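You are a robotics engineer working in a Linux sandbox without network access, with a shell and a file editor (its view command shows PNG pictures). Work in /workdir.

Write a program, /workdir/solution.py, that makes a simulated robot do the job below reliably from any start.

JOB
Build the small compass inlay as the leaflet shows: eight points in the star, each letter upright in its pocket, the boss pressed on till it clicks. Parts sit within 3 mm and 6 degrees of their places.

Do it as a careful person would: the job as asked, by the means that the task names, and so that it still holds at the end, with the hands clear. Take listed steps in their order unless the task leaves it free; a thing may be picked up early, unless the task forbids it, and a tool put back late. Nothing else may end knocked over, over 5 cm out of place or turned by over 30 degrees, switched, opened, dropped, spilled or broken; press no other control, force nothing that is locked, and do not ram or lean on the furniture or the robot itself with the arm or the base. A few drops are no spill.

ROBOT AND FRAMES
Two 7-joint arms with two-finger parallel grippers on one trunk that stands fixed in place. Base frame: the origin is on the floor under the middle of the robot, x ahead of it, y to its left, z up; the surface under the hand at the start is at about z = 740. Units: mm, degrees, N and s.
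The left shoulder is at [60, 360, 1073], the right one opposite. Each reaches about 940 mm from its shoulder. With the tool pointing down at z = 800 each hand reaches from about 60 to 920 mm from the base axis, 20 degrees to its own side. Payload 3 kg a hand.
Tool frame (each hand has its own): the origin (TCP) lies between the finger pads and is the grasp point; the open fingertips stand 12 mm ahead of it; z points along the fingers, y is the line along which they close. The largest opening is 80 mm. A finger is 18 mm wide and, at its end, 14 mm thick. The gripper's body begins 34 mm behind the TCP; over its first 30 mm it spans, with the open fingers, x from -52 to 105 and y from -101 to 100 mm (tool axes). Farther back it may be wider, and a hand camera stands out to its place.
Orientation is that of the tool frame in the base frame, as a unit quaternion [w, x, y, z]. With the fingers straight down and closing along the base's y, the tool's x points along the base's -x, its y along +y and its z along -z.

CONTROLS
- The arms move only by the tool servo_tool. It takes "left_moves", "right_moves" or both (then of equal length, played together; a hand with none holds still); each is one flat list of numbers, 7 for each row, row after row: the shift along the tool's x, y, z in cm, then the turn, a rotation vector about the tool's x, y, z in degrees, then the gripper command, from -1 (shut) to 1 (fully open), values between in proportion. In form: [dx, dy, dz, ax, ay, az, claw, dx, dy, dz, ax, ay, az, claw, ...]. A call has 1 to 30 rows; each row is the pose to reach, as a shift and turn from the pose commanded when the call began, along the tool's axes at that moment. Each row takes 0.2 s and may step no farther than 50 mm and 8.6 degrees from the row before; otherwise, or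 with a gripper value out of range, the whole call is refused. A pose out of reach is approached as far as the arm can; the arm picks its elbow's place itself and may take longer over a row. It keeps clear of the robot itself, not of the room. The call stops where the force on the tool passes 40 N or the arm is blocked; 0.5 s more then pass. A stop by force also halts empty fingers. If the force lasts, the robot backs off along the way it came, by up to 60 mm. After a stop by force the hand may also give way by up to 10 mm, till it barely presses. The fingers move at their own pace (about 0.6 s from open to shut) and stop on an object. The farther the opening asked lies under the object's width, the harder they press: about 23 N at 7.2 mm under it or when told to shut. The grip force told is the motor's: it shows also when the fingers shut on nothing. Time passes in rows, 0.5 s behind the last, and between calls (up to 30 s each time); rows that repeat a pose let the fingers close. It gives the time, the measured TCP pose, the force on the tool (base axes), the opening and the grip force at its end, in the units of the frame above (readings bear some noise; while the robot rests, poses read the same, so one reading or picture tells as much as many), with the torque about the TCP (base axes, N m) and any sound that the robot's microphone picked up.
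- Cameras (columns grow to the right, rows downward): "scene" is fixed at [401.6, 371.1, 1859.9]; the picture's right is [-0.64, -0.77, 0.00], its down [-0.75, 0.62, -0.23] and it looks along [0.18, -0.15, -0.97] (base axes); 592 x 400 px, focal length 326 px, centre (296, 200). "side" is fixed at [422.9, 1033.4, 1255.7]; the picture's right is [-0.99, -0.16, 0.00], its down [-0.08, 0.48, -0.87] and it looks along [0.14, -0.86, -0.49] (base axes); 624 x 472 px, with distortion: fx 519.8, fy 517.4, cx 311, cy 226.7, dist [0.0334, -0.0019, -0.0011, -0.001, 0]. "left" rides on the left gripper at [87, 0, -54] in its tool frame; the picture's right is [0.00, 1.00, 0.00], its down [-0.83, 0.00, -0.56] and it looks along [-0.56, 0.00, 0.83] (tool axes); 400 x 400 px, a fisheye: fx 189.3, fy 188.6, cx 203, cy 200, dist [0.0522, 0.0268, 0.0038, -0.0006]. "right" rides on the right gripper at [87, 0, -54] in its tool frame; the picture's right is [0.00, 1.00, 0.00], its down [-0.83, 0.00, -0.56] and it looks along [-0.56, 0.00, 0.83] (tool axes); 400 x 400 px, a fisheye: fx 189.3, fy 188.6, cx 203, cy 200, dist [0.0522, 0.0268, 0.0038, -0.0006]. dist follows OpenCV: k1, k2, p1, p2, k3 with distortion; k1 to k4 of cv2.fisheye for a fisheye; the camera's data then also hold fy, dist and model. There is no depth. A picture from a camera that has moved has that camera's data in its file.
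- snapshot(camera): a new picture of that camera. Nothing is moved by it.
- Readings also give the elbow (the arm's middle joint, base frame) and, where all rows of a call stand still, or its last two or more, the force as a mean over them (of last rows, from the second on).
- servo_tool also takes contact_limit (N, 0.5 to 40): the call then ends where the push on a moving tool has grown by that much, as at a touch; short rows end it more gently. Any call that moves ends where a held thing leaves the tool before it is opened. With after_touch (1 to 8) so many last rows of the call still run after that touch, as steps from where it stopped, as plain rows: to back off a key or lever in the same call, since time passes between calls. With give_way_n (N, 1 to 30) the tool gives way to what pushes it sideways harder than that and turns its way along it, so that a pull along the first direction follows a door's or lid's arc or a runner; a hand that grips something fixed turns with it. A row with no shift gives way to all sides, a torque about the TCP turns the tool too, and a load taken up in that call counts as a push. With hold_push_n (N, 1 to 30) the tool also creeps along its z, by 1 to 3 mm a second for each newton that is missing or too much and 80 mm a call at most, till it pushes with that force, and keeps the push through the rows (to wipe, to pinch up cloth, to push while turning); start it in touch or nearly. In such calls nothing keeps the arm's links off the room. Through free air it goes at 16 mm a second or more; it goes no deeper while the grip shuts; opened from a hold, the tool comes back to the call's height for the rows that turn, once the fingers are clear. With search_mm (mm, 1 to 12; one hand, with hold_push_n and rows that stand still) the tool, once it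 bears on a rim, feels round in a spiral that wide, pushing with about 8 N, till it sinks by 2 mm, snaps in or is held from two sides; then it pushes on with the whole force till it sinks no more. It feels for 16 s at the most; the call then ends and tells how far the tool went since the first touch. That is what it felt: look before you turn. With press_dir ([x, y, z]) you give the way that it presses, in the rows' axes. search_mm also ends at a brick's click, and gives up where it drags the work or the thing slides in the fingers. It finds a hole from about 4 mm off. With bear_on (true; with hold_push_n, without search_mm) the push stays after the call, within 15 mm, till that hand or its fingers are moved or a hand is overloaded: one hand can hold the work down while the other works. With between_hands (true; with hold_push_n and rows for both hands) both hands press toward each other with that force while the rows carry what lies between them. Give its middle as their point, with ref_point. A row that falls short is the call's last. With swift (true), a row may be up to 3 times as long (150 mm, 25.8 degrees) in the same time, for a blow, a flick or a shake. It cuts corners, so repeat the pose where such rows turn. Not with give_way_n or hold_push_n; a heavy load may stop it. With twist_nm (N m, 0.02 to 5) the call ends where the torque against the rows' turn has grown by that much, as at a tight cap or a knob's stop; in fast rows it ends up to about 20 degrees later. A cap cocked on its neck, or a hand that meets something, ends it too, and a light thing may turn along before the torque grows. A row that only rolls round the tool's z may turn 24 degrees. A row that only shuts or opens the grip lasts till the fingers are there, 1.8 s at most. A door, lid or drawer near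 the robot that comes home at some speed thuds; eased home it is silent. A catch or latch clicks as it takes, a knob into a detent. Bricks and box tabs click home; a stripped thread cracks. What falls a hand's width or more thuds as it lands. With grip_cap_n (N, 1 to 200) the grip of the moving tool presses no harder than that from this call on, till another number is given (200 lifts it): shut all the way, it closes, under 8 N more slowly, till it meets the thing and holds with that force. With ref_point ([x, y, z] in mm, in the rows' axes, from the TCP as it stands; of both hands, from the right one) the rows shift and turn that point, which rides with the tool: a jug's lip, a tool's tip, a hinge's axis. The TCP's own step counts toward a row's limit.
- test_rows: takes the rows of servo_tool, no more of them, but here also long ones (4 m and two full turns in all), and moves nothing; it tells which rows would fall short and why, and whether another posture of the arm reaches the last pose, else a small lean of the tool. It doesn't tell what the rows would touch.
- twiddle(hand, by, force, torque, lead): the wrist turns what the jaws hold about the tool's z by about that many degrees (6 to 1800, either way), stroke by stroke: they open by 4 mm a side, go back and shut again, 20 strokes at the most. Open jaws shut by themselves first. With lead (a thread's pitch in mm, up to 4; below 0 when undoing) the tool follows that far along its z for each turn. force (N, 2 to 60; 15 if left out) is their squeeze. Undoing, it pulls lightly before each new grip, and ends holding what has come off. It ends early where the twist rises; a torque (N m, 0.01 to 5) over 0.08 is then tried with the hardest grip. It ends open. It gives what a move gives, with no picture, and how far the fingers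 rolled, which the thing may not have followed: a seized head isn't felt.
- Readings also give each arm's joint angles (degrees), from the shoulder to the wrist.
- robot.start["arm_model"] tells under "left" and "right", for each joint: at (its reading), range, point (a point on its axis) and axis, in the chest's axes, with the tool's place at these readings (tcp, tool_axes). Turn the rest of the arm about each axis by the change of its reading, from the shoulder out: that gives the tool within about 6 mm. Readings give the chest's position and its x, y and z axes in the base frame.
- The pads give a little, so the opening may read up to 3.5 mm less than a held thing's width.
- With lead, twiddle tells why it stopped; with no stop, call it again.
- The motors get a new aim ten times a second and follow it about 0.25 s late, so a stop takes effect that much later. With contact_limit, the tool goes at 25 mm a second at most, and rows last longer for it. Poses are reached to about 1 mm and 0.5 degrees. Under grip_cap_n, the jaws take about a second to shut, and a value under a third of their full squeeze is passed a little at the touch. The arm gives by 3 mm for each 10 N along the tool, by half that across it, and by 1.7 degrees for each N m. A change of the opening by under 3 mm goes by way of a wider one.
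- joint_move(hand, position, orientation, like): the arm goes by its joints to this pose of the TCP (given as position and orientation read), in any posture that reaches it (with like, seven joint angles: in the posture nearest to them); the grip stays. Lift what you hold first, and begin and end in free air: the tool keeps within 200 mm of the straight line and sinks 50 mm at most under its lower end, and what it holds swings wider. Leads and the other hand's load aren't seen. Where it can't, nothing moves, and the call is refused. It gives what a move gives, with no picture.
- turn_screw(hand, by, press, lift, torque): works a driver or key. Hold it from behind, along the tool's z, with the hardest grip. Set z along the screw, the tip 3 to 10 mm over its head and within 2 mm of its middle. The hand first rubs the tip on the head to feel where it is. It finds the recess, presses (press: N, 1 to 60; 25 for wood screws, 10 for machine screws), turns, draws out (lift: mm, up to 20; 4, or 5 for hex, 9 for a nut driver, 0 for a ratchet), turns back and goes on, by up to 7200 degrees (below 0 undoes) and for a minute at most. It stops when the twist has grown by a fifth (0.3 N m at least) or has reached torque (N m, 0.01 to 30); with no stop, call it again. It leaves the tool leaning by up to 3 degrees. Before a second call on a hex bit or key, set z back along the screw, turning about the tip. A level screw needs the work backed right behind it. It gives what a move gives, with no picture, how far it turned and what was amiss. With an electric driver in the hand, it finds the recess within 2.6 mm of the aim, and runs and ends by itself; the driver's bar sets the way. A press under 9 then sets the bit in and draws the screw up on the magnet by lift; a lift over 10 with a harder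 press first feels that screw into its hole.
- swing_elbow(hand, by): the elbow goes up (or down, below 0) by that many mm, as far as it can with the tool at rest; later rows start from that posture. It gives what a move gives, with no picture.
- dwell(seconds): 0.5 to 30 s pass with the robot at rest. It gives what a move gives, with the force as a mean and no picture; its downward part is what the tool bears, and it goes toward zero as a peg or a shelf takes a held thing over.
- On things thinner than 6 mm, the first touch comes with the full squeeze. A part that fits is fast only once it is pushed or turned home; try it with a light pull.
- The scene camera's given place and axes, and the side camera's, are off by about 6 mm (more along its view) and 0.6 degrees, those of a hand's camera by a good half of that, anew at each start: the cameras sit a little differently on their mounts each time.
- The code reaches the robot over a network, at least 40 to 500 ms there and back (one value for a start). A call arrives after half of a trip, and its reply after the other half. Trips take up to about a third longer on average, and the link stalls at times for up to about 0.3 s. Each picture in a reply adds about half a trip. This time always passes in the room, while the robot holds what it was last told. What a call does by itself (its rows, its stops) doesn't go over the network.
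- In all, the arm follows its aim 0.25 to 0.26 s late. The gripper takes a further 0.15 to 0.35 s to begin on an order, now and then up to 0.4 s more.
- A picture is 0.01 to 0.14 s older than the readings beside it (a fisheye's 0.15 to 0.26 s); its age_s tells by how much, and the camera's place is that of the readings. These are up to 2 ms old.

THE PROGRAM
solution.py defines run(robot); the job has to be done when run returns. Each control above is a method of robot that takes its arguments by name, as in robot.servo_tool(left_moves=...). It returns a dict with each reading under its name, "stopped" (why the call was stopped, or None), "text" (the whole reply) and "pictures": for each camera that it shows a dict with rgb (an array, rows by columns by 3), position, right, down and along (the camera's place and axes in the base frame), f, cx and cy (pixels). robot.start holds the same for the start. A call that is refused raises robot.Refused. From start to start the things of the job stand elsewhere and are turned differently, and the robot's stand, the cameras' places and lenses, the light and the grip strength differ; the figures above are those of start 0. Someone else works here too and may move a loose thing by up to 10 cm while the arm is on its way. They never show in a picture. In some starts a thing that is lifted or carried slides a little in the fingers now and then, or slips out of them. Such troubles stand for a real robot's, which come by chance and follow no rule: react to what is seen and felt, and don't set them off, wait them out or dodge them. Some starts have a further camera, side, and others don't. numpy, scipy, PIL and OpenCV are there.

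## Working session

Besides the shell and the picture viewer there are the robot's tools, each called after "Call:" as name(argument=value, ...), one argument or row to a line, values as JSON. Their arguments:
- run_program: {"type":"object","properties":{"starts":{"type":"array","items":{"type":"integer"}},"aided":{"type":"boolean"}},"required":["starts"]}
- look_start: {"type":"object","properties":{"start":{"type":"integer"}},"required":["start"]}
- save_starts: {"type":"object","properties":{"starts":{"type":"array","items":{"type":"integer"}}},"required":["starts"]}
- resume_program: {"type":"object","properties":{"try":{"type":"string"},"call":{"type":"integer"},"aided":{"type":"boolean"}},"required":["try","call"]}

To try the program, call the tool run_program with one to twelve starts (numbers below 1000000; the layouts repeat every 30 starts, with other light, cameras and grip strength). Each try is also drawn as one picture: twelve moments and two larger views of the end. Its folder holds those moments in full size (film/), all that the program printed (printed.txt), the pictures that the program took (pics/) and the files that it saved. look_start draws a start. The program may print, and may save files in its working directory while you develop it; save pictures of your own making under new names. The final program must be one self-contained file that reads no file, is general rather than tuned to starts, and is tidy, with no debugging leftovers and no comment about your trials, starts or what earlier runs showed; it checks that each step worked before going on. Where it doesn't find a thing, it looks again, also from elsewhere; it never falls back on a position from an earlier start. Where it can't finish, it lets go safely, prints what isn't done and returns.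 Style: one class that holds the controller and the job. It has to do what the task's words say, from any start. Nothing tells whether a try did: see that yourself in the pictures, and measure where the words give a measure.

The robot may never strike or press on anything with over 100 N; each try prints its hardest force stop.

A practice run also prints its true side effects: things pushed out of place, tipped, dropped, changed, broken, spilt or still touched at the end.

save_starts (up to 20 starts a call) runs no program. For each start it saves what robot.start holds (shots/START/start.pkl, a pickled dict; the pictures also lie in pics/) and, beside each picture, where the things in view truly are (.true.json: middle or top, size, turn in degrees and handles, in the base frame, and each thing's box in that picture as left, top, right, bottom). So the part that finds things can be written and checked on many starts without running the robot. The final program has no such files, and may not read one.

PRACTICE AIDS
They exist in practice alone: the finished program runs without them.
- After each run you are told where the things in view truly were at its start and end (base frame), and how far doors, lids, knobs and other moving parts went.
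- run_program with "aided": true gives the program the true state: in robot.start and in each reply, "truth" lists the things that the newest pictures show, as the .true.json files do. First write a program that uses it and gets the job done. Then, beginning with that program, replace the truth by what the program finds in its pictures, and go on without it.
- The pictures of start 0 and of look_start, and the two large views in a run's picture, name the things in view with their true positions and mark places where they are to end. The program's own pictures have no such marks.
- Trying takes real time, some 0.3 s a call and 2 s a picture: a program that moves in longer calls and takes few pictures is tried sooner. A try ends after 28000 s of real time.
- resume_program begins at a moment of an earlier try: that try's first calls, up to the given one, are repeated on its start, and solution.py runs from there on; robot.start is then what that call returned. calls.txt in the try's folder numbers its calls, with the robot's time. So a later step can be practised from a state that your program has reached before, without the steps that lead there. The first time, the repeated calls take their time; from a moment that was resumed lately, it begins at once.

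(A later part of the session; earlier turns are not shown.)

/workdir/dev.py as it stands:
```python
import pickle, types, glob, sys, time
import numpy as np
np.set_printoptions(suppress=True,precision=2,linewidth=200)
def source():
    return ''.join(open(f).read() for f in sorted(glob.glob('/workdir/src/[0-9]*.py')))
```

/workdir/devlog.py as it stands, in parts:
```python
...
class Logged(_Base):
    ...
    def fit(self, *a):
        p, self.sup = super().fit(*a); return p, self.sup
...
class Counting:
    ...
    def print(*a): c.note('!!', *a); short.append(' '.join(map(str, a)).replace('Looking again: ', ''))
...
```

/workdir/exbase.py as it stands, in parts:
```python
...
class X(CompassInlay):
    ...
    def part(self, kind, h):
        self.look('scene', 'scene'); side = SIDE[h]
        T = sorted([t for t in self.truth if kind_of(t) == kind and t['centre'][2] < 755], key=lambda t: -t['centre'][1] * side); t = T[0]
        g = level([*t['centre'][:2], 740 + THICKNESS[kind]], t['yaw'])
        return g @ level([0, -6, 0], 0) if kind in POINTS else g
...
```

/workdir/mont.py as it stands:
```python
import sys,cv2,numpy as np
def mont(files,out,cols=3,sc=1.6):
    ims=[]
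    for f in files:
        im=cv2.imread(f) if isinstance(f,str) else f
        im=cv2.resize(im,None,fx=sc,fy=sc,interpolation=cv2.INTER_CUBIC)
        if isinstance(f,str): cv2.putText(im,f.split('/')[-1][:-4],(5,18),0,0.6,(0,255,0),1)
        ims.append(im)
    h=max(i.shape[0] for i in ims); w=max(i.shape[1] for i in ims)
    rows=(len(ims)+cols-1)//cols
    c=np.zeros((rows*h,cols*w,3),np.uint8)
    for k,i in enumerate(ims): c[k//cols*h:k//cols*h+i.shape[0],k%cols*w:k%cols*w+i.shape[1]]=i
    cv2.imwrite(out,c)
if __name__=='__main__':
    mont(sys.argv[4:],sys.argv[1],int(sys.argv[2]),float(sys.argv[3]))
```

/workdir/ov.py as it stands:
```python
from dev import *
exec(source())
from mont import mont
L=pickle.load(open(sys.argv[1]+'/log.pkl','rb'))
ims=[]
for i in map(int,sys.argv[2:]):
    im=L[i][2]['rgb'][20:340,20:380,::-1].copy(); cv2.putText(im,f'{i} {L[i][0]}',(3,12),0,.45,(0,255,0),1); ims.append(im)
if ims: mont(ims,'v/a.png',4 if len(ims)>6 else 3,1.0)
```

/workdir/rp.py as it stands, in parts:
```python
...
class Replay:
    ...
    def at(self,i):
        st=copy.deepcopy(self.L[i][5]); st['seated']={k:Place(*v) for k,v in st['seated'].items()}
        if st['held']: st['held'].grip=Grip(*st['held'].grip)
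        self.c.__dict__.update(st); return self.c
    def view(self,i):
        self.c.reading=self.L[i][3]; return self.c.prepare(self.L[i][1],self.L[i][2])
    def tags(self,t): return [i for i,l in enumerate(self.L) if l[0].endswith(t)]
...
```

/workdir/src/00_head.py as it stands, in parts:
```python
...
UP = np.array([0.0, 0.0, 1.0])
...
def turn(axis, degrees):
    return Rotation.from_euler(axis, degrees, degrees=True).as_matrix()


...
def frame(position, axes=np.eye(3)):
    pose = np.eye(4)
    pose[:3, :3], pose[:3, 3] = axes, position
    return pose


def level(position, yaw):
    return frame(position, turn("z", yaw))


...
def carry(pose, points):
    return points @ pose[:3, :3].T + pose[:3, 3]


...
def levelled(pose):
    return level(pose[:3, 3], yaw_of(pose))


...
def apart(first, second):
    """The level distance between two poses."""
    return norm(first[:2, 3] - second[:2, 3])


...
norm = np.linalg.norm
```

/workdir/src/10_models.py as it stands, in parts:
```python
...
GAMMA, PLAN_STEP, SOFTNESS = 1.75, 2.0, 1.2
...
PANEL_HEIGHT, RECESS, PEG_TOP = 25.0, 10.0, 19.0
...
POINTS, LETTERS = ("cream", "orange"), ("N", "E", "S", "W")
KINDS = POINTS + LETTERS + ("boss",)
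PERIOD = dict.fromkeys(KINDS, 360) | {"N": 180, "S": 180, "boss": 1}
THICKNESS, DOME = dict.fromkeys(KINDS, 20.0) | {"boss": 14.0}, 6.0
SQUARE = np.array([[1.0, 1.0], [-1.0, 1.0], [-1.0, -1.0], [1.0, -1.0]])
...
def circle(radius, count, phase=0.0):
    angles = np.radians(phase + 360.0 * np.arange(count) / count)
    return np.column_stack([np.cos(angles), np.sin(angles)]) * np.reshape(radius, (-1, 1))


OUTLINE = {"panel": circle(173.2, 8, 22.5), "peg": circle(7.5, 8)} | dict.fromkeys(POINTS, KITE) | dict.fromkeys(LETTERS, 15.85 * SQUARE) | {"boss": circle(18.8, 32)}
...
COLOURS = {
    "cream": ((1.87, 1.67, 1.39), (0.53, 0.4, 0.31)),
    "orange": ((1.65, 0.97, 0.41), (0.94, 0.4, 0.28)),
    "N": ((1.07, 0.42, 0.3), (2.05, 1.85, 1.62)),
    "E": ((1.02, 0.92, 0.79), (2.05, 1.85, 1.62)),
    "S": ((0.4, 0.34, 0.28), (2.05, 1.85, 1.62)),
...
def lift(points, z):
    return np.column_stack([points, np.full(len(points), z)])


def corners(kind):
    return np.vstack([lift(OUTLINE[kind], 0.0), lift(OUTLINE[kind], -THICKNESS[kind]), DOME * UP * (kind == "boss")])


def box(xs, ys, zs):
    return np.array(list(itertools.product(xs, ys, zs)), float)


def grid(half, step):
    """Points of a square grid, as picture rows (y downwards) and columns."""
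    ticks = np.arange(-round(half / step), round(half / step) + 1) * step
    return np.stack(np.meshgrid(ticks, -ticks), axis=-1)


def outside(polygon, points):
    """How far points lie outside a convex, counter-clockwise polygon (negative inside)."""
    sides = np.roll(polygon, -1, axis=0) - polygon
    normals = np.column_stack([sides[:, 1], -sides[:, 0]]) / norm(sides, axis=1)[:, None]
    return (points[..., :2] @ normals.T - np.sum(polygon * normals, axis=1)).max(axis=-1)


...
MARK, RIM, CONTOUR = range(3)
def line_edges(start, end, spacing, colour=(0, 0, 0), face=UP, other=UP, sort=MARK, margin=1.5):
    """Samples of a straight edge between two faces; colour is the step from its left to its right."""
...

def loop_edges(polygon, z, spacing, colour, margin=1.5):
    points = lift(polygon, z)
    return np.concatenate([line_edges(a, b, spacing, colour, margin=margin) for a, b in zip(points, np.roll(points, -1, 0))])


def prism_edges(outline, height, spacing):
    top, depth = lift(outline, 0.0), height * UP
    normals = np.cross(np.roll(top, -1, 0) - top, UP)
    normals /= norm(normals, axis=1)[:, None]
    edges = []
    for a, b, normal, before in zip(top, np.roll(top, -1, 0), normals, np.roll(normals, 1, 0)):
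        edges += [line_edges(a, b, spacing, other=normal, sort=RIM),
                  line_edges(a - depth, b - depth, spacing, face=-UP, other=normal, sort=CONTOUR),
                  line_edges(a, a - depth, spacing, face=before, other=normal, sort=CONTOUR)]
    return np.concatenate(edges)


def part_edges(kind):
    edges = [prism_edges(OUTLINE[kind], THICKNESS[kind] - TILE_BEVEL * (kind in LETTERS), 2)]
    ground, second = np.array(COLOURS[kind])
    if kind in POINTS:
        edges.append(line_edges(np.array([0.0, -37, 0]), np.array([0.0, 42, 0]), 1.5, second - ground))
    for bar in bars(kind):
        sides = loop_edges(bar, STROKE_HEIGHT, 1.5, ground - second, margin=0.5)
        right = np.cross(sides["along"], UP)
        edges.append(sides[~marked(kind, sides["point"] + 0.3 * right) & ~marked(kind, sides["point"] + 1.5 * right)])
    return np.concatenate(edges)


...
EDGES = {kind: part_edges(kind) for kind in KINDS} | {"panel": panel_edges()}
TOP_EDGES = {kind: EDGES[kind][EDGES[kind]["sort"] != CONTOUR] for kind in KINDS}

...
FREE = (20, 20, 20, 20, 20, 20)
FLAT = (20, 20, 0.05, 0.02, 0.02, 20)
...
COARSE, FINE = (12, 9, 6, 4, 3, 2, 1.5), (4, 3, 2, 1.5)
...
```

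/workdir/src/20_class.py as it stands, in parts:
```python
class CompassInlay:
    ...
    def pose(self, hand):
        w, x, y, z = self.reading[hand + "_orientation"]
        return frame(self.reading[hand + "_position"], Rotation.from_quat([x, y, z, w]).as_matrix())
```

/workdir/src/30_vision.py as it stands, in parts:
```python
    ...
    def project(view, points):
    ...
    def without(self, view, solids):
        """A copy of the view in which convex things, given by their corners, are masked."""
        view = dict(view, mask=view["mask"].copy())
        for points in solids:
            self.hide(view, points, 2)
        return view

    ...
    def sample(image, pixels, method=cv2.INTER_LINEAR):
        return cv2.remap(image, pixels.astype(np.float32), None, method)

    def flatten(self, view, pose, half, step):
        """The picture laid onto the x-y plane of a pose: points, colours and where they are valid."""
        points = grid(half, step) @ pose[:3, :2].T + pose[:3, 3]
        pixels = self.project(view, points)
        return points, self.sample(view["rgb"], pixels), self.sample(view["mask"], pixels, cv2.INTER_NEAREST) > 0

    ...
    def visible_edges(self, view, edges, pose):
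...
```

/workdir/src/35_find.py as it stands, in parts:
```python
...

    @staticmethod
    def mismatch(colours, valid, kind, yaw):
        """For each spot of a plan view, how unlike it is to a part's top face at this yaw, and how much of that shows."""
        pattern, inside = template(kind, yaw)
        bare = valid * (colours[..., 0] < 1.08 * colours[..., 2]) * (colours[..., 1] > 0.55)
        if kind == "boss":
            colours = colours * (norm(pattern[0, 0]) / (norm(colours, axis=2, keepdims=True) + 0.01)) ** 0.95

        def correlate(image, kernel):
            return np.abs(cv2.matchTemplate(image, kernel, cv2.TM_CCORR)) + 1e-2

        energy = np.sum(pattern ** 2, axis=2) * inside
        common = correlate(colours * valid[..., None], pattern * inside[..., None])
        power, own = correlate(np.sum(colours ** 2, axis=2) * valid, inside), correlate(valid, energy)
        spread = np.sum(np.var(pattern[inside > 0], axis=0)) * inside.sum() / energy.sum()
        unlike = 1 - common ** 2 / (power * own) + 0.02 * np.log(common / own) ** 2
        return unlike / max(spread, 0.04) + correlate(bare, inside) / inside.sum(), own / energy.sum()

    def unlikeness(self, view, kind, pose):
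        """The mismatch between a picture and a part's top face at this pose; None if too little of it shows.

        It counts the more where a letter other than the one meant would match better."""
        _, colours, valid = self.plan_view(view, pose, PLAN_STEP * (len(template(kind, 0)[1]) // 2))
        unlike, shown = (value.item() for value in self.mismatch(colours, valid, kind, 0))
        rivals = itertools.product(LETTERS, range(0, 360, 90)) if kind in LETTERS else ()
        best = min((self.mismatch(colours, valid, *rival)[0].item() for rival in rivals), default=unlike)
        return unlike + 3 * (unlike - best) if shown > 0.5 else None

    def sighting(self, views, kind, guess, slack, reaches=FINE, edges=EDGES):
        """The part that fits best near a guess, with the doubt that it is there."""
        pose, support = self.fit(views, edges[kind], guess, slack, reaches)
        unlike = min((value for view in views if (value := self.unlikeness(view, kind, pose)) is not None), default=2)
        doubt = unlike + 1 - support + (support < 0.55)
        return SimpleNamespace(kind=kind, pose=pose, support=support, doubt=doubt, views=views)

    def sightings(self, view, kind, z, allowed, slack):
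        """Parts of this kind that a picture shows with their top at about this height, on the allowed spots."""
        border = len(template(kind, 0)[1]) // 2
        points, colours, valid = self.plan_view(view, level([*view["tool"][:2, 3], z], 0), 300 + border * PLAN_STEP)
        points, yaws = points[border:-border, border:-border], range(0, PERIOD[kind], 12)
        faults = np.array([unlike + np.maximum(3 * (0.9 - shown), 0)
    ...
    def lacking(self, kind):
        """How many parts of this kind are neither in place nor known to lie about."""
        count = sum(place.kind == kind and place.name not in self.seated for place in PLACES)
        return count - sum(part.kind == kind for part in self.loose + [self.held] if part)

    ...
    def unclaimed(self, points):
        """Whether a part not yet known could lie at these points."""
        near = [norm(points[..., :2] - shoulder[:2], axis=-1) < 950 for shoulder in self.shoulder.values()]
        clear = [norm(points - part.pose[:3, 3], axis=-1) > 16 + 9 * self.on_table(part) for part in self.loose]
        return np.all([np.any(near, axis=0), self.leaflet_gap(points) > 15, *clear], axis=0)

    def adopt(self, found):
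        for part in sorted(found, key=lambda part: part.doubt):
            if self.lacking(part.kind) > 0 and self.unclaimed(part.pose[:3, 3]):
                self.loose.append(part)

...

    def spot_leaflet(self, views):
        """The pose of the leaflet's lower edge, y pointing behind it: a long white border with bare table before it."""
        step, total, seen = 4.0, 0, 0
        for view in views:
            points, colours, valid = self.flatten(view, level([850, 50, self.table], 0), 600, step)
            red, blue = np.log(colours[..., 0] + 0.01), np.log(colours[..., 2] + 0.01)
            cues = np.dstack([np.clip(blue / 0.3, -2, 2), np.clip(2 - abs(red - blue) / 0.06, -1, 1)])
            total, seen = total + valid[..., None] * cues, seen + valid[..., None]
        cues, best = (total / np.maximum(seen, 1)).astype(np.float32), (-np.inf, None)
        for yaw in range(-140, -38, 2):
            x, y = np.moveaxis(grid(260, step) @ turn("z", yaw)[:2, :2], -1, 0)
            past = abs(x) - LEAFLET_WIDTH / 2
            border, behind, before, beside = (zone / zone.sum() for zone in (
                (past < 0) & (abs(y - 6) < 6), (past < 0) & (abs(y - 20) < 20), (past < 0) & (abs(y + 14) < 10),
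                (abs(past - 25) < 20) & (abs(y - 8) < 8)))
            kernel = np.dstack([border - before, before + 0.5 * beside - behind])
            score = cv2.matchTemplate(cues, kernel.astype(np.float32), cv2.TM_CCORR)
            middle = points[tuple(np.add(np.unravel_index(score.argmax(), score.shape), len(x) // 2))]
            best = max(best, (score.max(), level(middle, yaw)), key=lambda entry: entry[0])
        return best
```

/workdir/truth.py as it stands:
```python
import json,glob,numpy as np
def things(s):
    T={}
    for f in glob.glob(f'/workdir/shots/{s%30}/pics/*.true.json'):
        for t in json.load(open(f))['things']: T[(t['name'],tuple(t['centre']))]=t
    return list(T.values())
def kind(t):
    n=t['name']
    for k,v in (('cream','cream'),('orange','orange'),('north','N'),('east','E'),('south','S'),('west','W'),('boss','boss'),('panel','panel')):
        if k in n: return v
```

View /workdir/v/a.png

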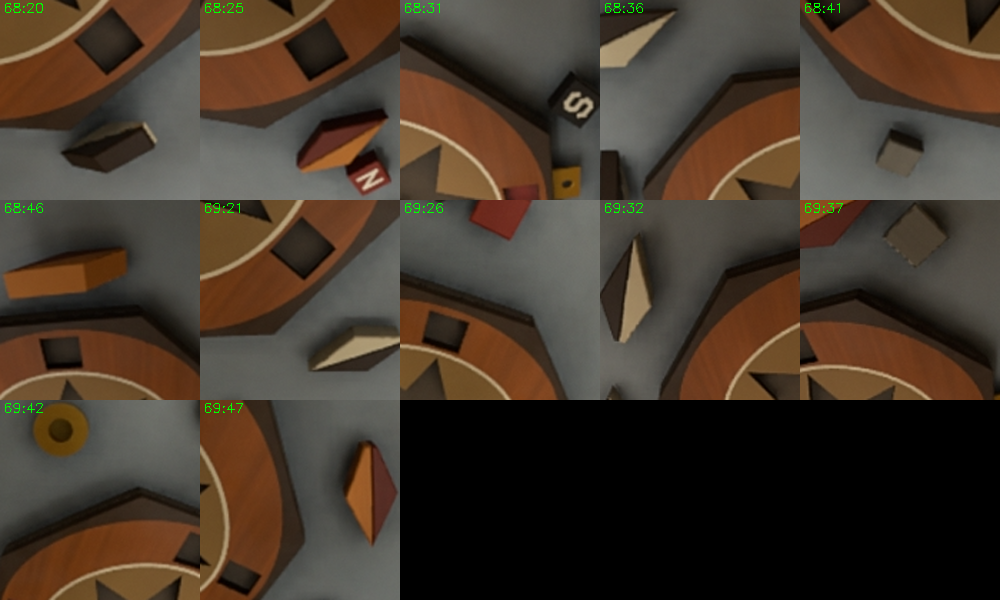

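```bash
cd /workdir && python - <<'E'
p='src/10_models.py'; s=open(p).read()
s=s.replace('''line_edges(a - depth, b - depth, spacing, face=-UP, other=normal, sort=CONTOUR),''','''line_edges(a - depth, b - depth, spacing, face=-UP, other=normal, sort=RIM),''')
s=s.replace('''    if kind in POINTS:
        edges.append(line_edges(np.array([0.0, -37, 0]), np.array([0.0, 42, 0]), 1.5, second - ground))
''','''    if kind in POINTS:
        seam = np.array([[0.0, -37, 0], [0.0, 42, 0]])
        edges += [line_edges(*seam, 1.5, second - ground), line_edges(*seam - THICKNESS[kind] * UP, 1.5, ground - second, -UP)]
    if kind == "boss":
        edges.append(loop_edges(circle(BOSS_BORE, 32), -THICKNESS[kind], 2, -ground, face=-UP))
''')
s=s.replace('''def loop_edges(polygon, z, spacing, colour, margin=1.5):
    points = lift(polygon, z)
    return np.concatenate([line_edges(a, b, spacing, colour, margin=margin) for a, b in zip(points, np.roll(points, -1, 0))])''','''def loop_edges(polygon, z, spacing, colour, margin=1.5, face=UP):
    points = lift(polygon, z)
    sides = zip(points, np.roll(points, -1, 0))
    return np.concatenate([line_edges(start, end, spacing, colour, face, margin=margin) for start, end in sides])''')
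s=s.replace('TOP_EDGES = {kind: EDGES[kind][EDGES[kind]["sort"] != CONTOUR] for kind in KINDS}','TOP_EDGES = {kind: EDGES[kind][EDGES[kind]["point"][:, 2] >= 0] for kind in KINDS}')
s=s.replace('THICKNESS, DOME = dict.fromkeys(KINDS, 20.0) | {"boss": 14.0}, 6.0','THICKNESS, DOME, BOSS_BORE = dict.fromkeys(KINDS, 20.0) | {"boss": 14.0}, 6.0, 8.0')
s=s.replace('''def box(xs''','''def upper_face(kind, pose):
    """A level frame in whichever of a part's two flat faces is uppermost."""
    return levelled(pose if pose[2, 2] > 0 else pose @ frame(-THICKNESS[kind] * UP, turn("y", 180)))


def resting_poses(kind):
    """The ways in which a part can lie with its middle above the origin: face up, face down and on each side."""
    outline = OUTLINE[kind][:2] if kind == "boss" else OUTLINE[kind]
    for axes in [np.eye(3), turn("y", 180)] + [turn("x", 90) @ turn("z", -np.degrees(np.arctan2(y, x)))
                                               for x, y in np.roll(outline, -1, axis=0) - outline]:
        points = corners(kind) @ axes.T
        yield frame(-np.r_[points[:, :2].mean(axis=0), points[:, 2].min()], axes)


def box(xs''')
open(p,'w').write(s)
E
cat > t34.py <<'E'
from rp import *
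import os
def ev(c,views,kind,guess,slack):
    p,s=c.fit(views,EDGES[kind],guess,slack,COARSE[1:]); return (s-.5)*sum(len(c.visible_edges(v,EDGES[kind],p)) for v in views),s,p
def flip(kind,P):
    z=corners(kind)[:,2]; return P@frame((z.min()+z.max())*UP,turn('x',180))
res={k:[] for k in ('cream','orange','boss')}
for run in sorted(os.listdir('runs')):
    if run[:3] not in('013','014','016'): continue
    R=Replay(run)
    for i in R.tags('pick/pick'):
        if R.L[i-1][0].endswith('pick'): continue
        c=R.at(i); v=R.view(i)
        prev=[p for p in R.L[i-1][5]['loose']+sum([R.L[j][5]['loose'] for j in range(max(i-3,0),i)],[]) if apart(p.pose,v['tool'])<45 and p.kind in res]
        if not prev: continue
        k=prev[0].kind; a,s,P=ev(c,[v],k,prev[0].pose,FLAT)
        if s<.6: continue
        b,s2,_=ev(c,[v],k,flip(k,P),FLAT); res[k].append((a-b,s-s2,run,i))
for k in res:
    res[k].sort(); print(k,len(res[k]),[('%.1f %.2f %s %d'%r) for r in res[k][:4]],np.median([r[0] for r in res[k]]))
R=Replay('017_start62')
for i in (19,20,23,24,43,44):
    c=R.at(i); v=R.view(i); k=c.loose[-1].kind; P=c.loose[-1].pose@level([0,0,0],180)
    a,s,P=ev(c,[v],k,P,FLAT); b,s2,Q=ev(c,[v],k,flip(k,P),FLAT); print(k,'%.1f %.2f | %.1f %.2f'%(a,s,b,s2),c.unlikeness(v,k,P))
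E
python t34.py
```

```text
cream 55 ['0.9 0.01 016_start74 35', '1.8 0.01 013_start11 23', '5.3 0.04 014_start56 31', '5.9 0.03 013_start10 29'] 15.891884794458747
orange 67 ['-5.7 -0.03 016_start72 50', '0.5 0.00 014_start52 62', '2.8 0.02 013_start11 62', '5.9 0.03 014_start68 47'] 18.98062396328895
boss 18 ['46.5 0.45 016_start74 97', '49.7 0.48 014_start60 101', '51.4 0.51 016_start75 108', '51.6 0.50 013_start11 96'] 54.597707135497046
cream 84.1 0.88 | 101.0 0.95 0.06565045565366745
cream 60.6 0.82 | 60.5 0.81 0.055357426404953
orange 63.2 0.82 | 75.5 0.88 0.11945755034685135
orange 74.0 0.87 | 80.5 0.91 0.10685906559228897
boss 18.0 0.69 | 58.0 0.95 0.16956987977027893
boss -1.0 0.49 | 47.5 0.87 0.13537409901618958
```

```bash
cd /workdir && cat > t35.py <<'E'
from rp import *
from mont import mont
ims=[]
for run,i,at in (('016_start72',81,(463,-6)),('016_start72',82,(463,-6)),('017_start62',35,(639,-292)),('017_start62',31,(462,-14)),('018_start68',20,(490,196)),('018_start69',37,(801,226)),('016_start72',50,None),('016_start74',35,None)):
    R=Replay(run); c=R.at(i); v=R.view(i)
    if at is None: at=v['tool'][:2,3]
    _,col,val=c.flatten(v,level([*at,752],0),65,1)
    ch=np.log((col[...,0]+.02)/(col[...,2]+.02))
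    ims.append(np.vstack([np.clip(col[...,::-1]*110,0,255),np.dstack([np.clip(128+ch*400,0,255)]*3)*val[...,None],np.dstack([np.clip(col[...,1]*200,0,255)]*3)]).astype(np.uint8))
    print(run,i,col[60:70,60:70].mean((0,1)),ch[60:70,60:70].mean().round(2),np.percentile(ch[val],[10,50]),np.percentile(col[val][:,1],[5,10,50]))
cv2.imwrite('v/a.png',np.hstack(ims))
E
python t35.py
```

```text
016_start72 81 [0.7 0.7 0.7] 0.0 [-0.    0.02] [0.25 0.29 0.79]
016_start72 82 [0.79 0.79 0.8 ] -0.0 [-0.01  0.01] [0.34 0.37 0.89]
017_start62 35 [0.28 0.23 0.2 ] 0.32 [-0.03 -0.  ] [0.24 0.56 0.87]
017_start62 31 [0.85 0.75 0.65] 0.25 [-0.05 -0.01] [0.35 0.49 0.83]
018_start68 20 [0.19 0.13 0.09] 0.68 [0.   0.03] [0.21 0.28 0.76]
018_start69 37 [0.73 0.64 0.53] 0.3 [-0.01  0.07] [0.23 0.36 0.7 ]
016_start72 50 [0.94 0.42 0.19] 1.51 [0.02 0.06] [0.3  0.39 0.75]
016_start74 35 [0.29 0.19 0.1 ] 0.95 [-0.02  0.03] [0.2  0.42 0.76]
```

View /workdir/v/a.png

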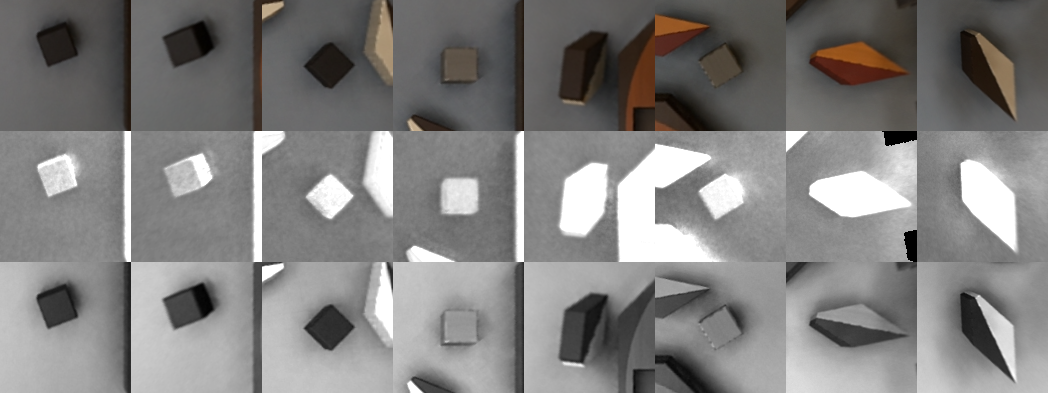

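```bash
cd /workdir && python - <<'E'
p='src/35_find.py'; s=open(p).read()
s=s.replace('''    def spot_leaflet(self''','''    @staticmethod
    def tint(colours, kind):
        """From -1 where colours are as grey as the table to 1 where they are warm enough for this kind of part."""
        red, _, blue = COLOURS[kind][0]
        least = max(0.14, 0.3 * np.log(red / blue))
        return np.clip((np.log((colours[..., 0] + 0.02) / (colours[..., 2] + 0.02)) - least) / 0.05, -1, 1)

    def cover(self, views, kind, pose):
        """How much warm colour, less how much grey, the pictures show within a part's silhouette, in square mm."""
        total = 0.0
        for view in views:
            hull = cv2.convexHull(self.project(view, carry(pose, corners(kind))).astype(np.float32))[:, 0]
            axes = (np.arange(low, high, 0.5) for low, high in zip(hull.min(axis=0), hull.max(axis=0) + 0.5))
            pixels = np.stack(np.meshgrid(*axes), axis=-1)
            shown = (outside(hull, pixels) < 0) * self.sample(view["mask"], pixels, cv2.INTER_NEAREST)
            scale = norm((view["pose"] - pose)[:3, 3]) / view["f"] / 2
            total += np.sum(shown * self.tint(self.sample(view["rgb"], pixels), kind)) * scale ** 2
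        return total

    def likeliest(self, views, kind, guesses, slack):
        """Of several guesses at how a part lies, the fitted one that its edges and silhouette bear out best."""
        def merit(fit):
            pose, support = fit
            count = sum(len(self.visible_edges(view, EDGES[kind], pose)) for view in views)
            return (support - 0.5) * count + self.cover(views, kind, pose) / 5

        pose, support = max((self.fit(views, EDGES[kind], guess, slack, COARSE[1:]) for guess in guesses), key=merit)
        return SimpleNamespace(kind=kind, pose=pose, support=support, doubt=2 - 2 * support, views=views)

    def find_tumbled(self, views, near):
        """Adds parts that lie on the table near a pose, whichever way up; they show as lumps of warm colour."""
        views = [self.without(view, [carry(self.panel, solid) for solid in PANEL_SOLIDS]
                              + [carry(part.pose, corners(part.kind)) for part in self.loose]) for view in views]
        plans = [self.flatten(view, level([*near[:2, 3], self.table + 12], 0), 250, PLAN_STEP) for view in views]
        points, seen, found = plans[0][0], sum(valid for _, _, valid in plans), []
        for kind in filter(self.lacking, KINDS):
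            warm = sum(valid * self.tint(colours, kind) for _, colours, valid in plans) / np.maximum(seen, 1) > 0.6
            warm = cv2.morphologyEx((warm & self.unclaimed(points)).astype(np.uint8), cv2.MORPH_OPEN, np.ones((5, 5)))
            count, labels = cv2.connectedComponents(warm)
            for lump in (points[labels == label] for label in range(1, count)):
                if 300 < len(lump) * PLAN_STEP ** 2 < 4000:
                    guesses = [level([*lump.mean(axis=0)[:2], self.table], yaw) @ rest
                               for yaw in range(0, 360, 15) for rest in resting_poses(kind)]
                    guesses.sort(key=lambda guess: -self.cover(views, kind, guess))
                    found.append(self.likeliest(views, kind, guesses[:20], FREE))
        self.adopt([part for part in found if part.doubt < 0.8
                    and abs(carry(part.pose, corners(part.kind))[:, 2].min() - self.table) < 6])

    def spot_leaflet(self''')
open(p,'w').write(s)
p='src/10_models.py'; s=open(p).read()
s=s.replace('''def grid(half''','''PANEL_SOLIDS = (np.vstack([lift(OUTLINE["panel"], z) for z in (0, -PANEL_HEIGHT)]), box((-17, 17), (160, 189), (-PANEL_HEIGHT, -10)))


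def grid(half''')
open(p,'w').write(s)
E
cat > t34.py <<'E'
from rp import *
import os
def flip(kind,P):
    z=corners(kind)[:,2]; return P@frame((z.min()+z.max())*UP,turn('x',180))
def ev(c,views,kind,guess,slack):
    p,s=c.fit(views,EDGES[kind],guess,slack,COARSE[1:]); return np.array([(s-.5)*sum(len(c.visible_edges(v,EDGES[kind],p)) for v in views),c.cover(views,kind,p)/5]),s,p
res={k:[] for k in ('cream','orange','boss')}
for run in sorted(os.listdir('runs')):
    if run[:3] not in('013','014','016'): continue
    R=Replay(run)
    for i in R.tags('pick/pick'):
        if R.L[i-1][0].endswith('pick'): continue
        c=R.at(i); v=R.view(i)
        prev=[p for j in range(i-1,i-4,-1) for p in R.L[j][5]['loose'] if apart(p.pose,v['tool'])<45 and p.kind in res]
        if not prev: continue
        k=prev[0].kind; a,s,P=ev(c,[v],k,prev[0].pose,FLAT)
        if s<.6: continue
        b,s2,_=ev(c,[v],k,flip(k,P),FLAT); res[k].append((sum(a-b),*(a-b),run,i))
for k in res:
    res[k].sort(); print(k,len(res[k]),[('%.1f (%.1f %.1f) %s %d'%r) for r in res[k][:4]],np.median([r[0] for r in res[k]]))
R=Replay('017_start62')
for i in (19,20,23,24,43,44):
    c=R.at(i); v=R.view(i); k=c.loose[-1].kind; P=c.loose[-1].pose@level([0,0,0],180)
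    a,s,P=ev(c,[v],k,P,FLAT); b,s2,Q=ev(c,[v],k,flip(k,P),FLAT); print(k,b-a)
E
python t34.py
cat > t36.py <<'E'
from rp import *
from truth import kind as kindof
import re
for run in sys.argv[1:]:
    R=Replay(run); idx=[i for i,l in enumerate(R.L) if l[0]=='' ]
    n=2 if run[:3]=='017' else 3
    ks=[l.split()[4 if n==3 else 5] for l in open(f'runs/{run}/notes.txt') if ' dropped ' in l or 'down at' in l]
    for j,i in enumerate(idx[::n]):
        c=R.at(i); views=[R.view(i+d) for d in range(n)]; k=ks[j]
        if n==2: c.loose.pop()
        c.lacking=lambda kk:int(kk==k); m=len(c.loose); t=time.time()
        c.find_tumbled(views,views[0]['tool'])
        T=[t_ for d in range(n) for t_ in R.L[i+d][4] if kindof(t_)==k]
        out=[]
        for p in c.loose[m:]:
            mid=carry(p.pose,corners(k)); tt=min(T,key=lambda t_:norm(np.array(t_['centre'])-mid.mean(0))) if T else {'centre':0}
            out.append(f"{mid.mean(0)} true {tt['centre']} zz {p.pose[2,2]:.2f} low {mid[:,2].min()-c.table:.1f} d{p.doubt:.2f}")
        print(run[-2:],i,k,f'{time.time()-t:.0f}s',*out)
E
python t36.py 017_start62 018_start68 018_start69
```

```text
cream 55 ['-105.0 (1.8 -106.7) 013_start11 23', '-89.5 (11.8 -101.3) 013_start16 35', '-89.2 (7.9 -97.1) 016_start75 28', '-81.3 (5.3 -86.6) 014_start56 31'] -55.3390259744685
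orange 67 ['-113.4 (2.8 -116.1) 013_start11 62', '-77.6 (0.5 -78.0) 014_start52 62', '-74.1 (-5.7 -68.4) 016_start72 50', '-65.6 (8.5 -74.2) 013_start10 55'] -46.94006301676335
boss 18 ['37.3 (51.4 -14.1) 016_start75 108', '38.1 (46.5 -8.4) 016_start74 97', '58.1 (54.1 4.0) 014_start66 93', '58.2 (51.7 6.5) 014_start62 91'] 63.16714987391764
cream [ 16.93 115.82]
cream [-0.1  86.88]
orange [ 12.34 100.72]
orange [ 6.48 99.06]
boss [40.   24.64]
boss [48.53 21.74]
62 19 cream 1s
62 23 orange 1s [534.63 191.63 748.11] true [524.0, 191.0, 750.0] zz -1.00 low -2.0 d0.14
62 27 N 1s [614.17 195.49 748.68] true [614.0, 196.0, 750.0] zz -1.00 low -2.1 d0.13
62 31 E 1s [462.07 -14.24 749.02] true [462.0, -14.0, 750.0] zz -1.00 low -1.4 d0.30
62 35 S 1s [ 640.47 -292.19  749.62] true [640.0, -292.0, 750.0] zz -1.00 low 0.3 d0.27
62 39 W 1s [752.1  196.05 748.25] true [752.0, 196.0, 750.0] zz -1.00 low -2.1 d0.46
62 43 boss 1s [727.29 265.08 752.42] true 0 zz -1.00 low -0.5 d0.16
68 19 cream 2s [488.51 186.17 761.3 ] true [490.0, 196.0, 757.0] zz -0.03 low -0.1 d0.42
68 24 orange 2s [648.6  -76.21 747.91] true [659.0, -75.0, 750.0] zz -1.00 low -2.8 d0.23
68 30 S 1s [868.02 222.52 750.46] true [868.0, 222.0, 750.0] zz 1.00 low -1.1 d0.21
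68 35 cream 2s [530.38 338.23 747.65] true [542.0, 340.0, 750.0] zz -1.00 low -2.8 d0.28 [488.08 187.55 762.  ] true [490.0, 196.0, 757.0] zz -0.00 low 0.7 d0.40
68 40 E 1s [515.35   2.64 749.71] true [515.0, 2.0, 750.0] zz -1.00 low -0.7 d0.18
68 45 orange 2s [486.87 187.39 760.32] true [698.0, 334.0, 762.0] zz -0.04 low -1.4 d0.18 [707.14 335.37 758.2 ] true [698.0, 334.0, 762.0] zz 0.02 low 0.3 d0.35
69 20 cream 3s [746.66 256.64 749.46] true [666.0, 337.0, 750.0] zz -1.00 low 0.1 d0.19 [449.52  64.03 747.36] true [454.0, 74.0, 750.0] zz -1.00 low -1.9 d0.35
69 25 N 1s [ 674.12 -198.42  748.99] true [674.0, -198.0, 750.0] zz -1.00 low -0.0 d0.42
69 31 cream 4s [450.22  64.51 748.5 ] true [454.0, 74.0, 750.0] zz -1.00 low -0.9 d0.13 [746.11 257.08 748.81] true [541.0, 206.0, 750.0] zz -1.00 low -0.3 d0.20 [535.31 197.69 747.52] true [541.0, 206.0, 750.0] zz -1.00 low -1.5 d0.24
69 36 E 2s [800.76 226.53 746.84] true [801.0, 226.0, 750.0] zz -1.00 low -2.5 d0.31
69 41 boss 1s [ 819.85 -151.07  752.53] true [820.0, -151.0, 750.0] zz -1.00 low -0.1 d0.14
69 46 orange 2s [504.86 -96.72 747.48] true [498.0, -89.0, 750.0] zz -1.00 low -1.6 d0.28
```

```bash
cd /workdir && python - <<'E'
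p='src/35_find.py'; s=open(p).read()
s=s.replace('''            scale = norm((view["pose"] - pose)[:3, 3]) / view["f"] / 2
            total += np.sum(shown * self.tint(self.sample(view["rgb"], pixels), kind)) * scale ** 2
''','''            total += np.sum(shown * self.tint(self.sample(view["rgb"], pixels), kind)) / 4
''').replace("silhouette, in square mm.","silhouette, in pixels.")
open(p,'w').write(s)
E
python t34.py; python t36.py 017_start62 018_start68 | cut -c1-150; python - <<'E'
from rp import *
R=Replay('017_start62'); c=R.at(19); views=[R.view(19),R.view(20)]; c.loose.pop(); print([(p.kind,p.pose[:2,3]) for p in c.loose if apart(p.pose,views[0]['tool'])<200])
R2=Replay('016_start72'); c2=R2.at(81); c2.find_tumbled([R2.view(81),R2.view(82)],R2.view(81)['tool']); p=c2.loose[-1]; print(p.kind,p.pose[:3,3],p.pose[2,2],p.doubt)
vs=[c.without(view, [carry(c.panel, solid) for solid in PANEL_SOLIDS]+ [carry(part.pose, corners(part.kind)) for part in c.loose]) for view in views]
plans=[c.flatten(v,level([440,-93,752],0),100,2) for v in vs]
cv2.imwrite('v/a.png',cv2.resize(np.hstack([(128+127*val*c.tint(col,'cream')) for _,col,val in plans]).astype(np.uint8),None,fx=2,fy=2))
E
```

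```text
cream 55 ['-22.8 (1.8 -24.5) 013_start11 23', '-1.7 (7.9 -9.6) 016_start75 28', '9.4 (16.5 -7.0) 014_start51 23', '12.0 (11.8 0.1) 013_start16 35'] 54.16609628498554
orange 67 ['-9.1 (2.8 -11.8) 013_start11 62', '28.8 (0.5 28.4) 014_start52 62', '34.1 (-5.7 39.8) 016_start72 50', '38.9 (5.9 32.9) 014_start68 47'] 60.31888771694229
boss 18 ['65.2 (51.4 13.8) 016_start75 108', '66.5 (46.5 20.0) 016_start74 97', '85.8 (52.1 33.7) 014_start56 102', '87.9 (51.6 36.3) 013_start11 96'] 90.7374373404415
cream [16.93 28.  ]
cream [-0.1  15.41]
orange [12.34 18.73]
orange [ 6.48 20.29]
boss [40.    7.66]
boss [48.53  6.99]
62 19 cream 1s
62 23 orange 1s [534.63 191.63 748.11] true [524.0, 191.0, 750.0] zz -1.00 low -2.0 d0.14
62 27 N 1s [614.17 195.49 748.68] true [614.0, 196.0, 750.0] zz -1.00 low -2.1 d0.13
62 31 E 1s [462.06 -14.24 749.01] true [462.0, -14.0, 750.0] zz -1.00 low -1.4 d0.30
62 35 S 1s [ 640.47 -292.19  749.62] true [640.0, -292.0, 750.0] zz -1.00 low 0.3 d0.27
62 39 W 1s [752.11 196.05 748.25] true [752.0, 196.0, 750.0] zz -1.00 low -2.1 d0.46
62 43 boss 1s [727.29 265.08 752.42] true 0 zz -1.00 low -0.5 d0.16
68 19 cream 2s [488.51 186.17 761.3 ] true [490.0, 196.0, 757.0] zz -0.03 low -0.1 d0.42
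68 24 orange 2s [648.6  -76.21 747.91] true [659.0, -75.0, 750.0] zz -1.00 low -2.8 d0.23
68 30 S 1s [868.02 222.52 750.46] true [868.0, 222.0, 750.0] zz 1.00 low -1.1 d0.21
68 35 cream 2s [530.38 338.23 747.65] true [542.0, 340.0, 750.0] zz -1.00 low -2.8 d0.28 [488.08 187.55 762.  ] true [490.0, 196.0, 757.0] zz -0.00 lo
68 40 E 1s [515.35   2.64 749.71] true [515.0, 2.0, 750.0] zz -1.00 low -0.7 d0.18
68 45 orange 2s [486.87 187.39 760.32] true [698.0, 334.0, 762.0] zz -0.04 low -1.4 d0.18 [707.14 335.37 758.2 ] true [698.0, 334.0, 762.0] zz 0.02 lo
[('orange', array([ 393.56, -285.6 ])), ('cream', array([ 554.05, -236.77])), ('E', array([484.65,  87.73]))]
W [ 888.6  -337.99  760.1 ] 0.9999999999995776 0.3276528906683589
```

View /workdir/v/a.png

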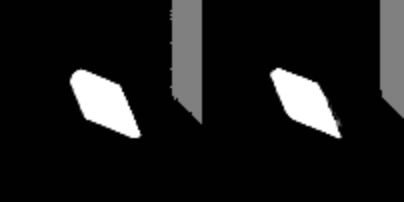

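```bash
cd /workdir && cat > t37.py <<'E'
from rp import *
for run,ii,pop in (('017_start62',(19,20),1),('016_start72',(81,82),0),('016_start72',(81,82,83,84),0)):
    R=Replay(run); c=R.at(ii[0]); views=[R.view(i) for i in ii]
    if pop: c.loose.pop()
    old=c.likeliest
    def lk(views,kind,guesses,slack):
        p=old(views,kind,guesses,slack); print(run,kind,p.pose[:3,3],p.pose[2,:3],round(p.doubt,2),carry(p.pose,corners(kind))[:,2].min(),[round(g[2,2]) for g in guesses]); return p
    c.likeliest=lk; c.find_tumbled(views,views[0]['tool']); print([k for k in KINDS if c.lacking(k)],c.held)
E
python t37.py; python ov.py runs/013_start11 23 62
```

```text
017_start62 cream [443.6  -89.67 739.13] [ 0.25  0.02 -0.97] 0.44 733.852995384374 [1, -1, 1, -1, 1, -1, 1, -1, 1, -1, 1, -1, 0, 0, 0, 0, 0, 0, 0, 0]
['cream'] None
016_start72 S [463.43  11.   748.72] [ 0.11 -0.89 -0.45] 1.01 733.0148697988557 [0, 0, 0, 0, 0, 0, 0, 0, 0, 0, 0, 0, 0, 0, 0, 0, 0, 0, 0, 0]
['S'] None
016_start72 S [467.66  20.76 747.53] [ 0.98  0.11 -0.18] 1.37 730.3552877482051 [0, 0, 0, 0, 0, 0, 0, 0, 0, 0, 0, 0, 0, 0, 0, 0, 0, 0, 0, 0]
['S'] None
```

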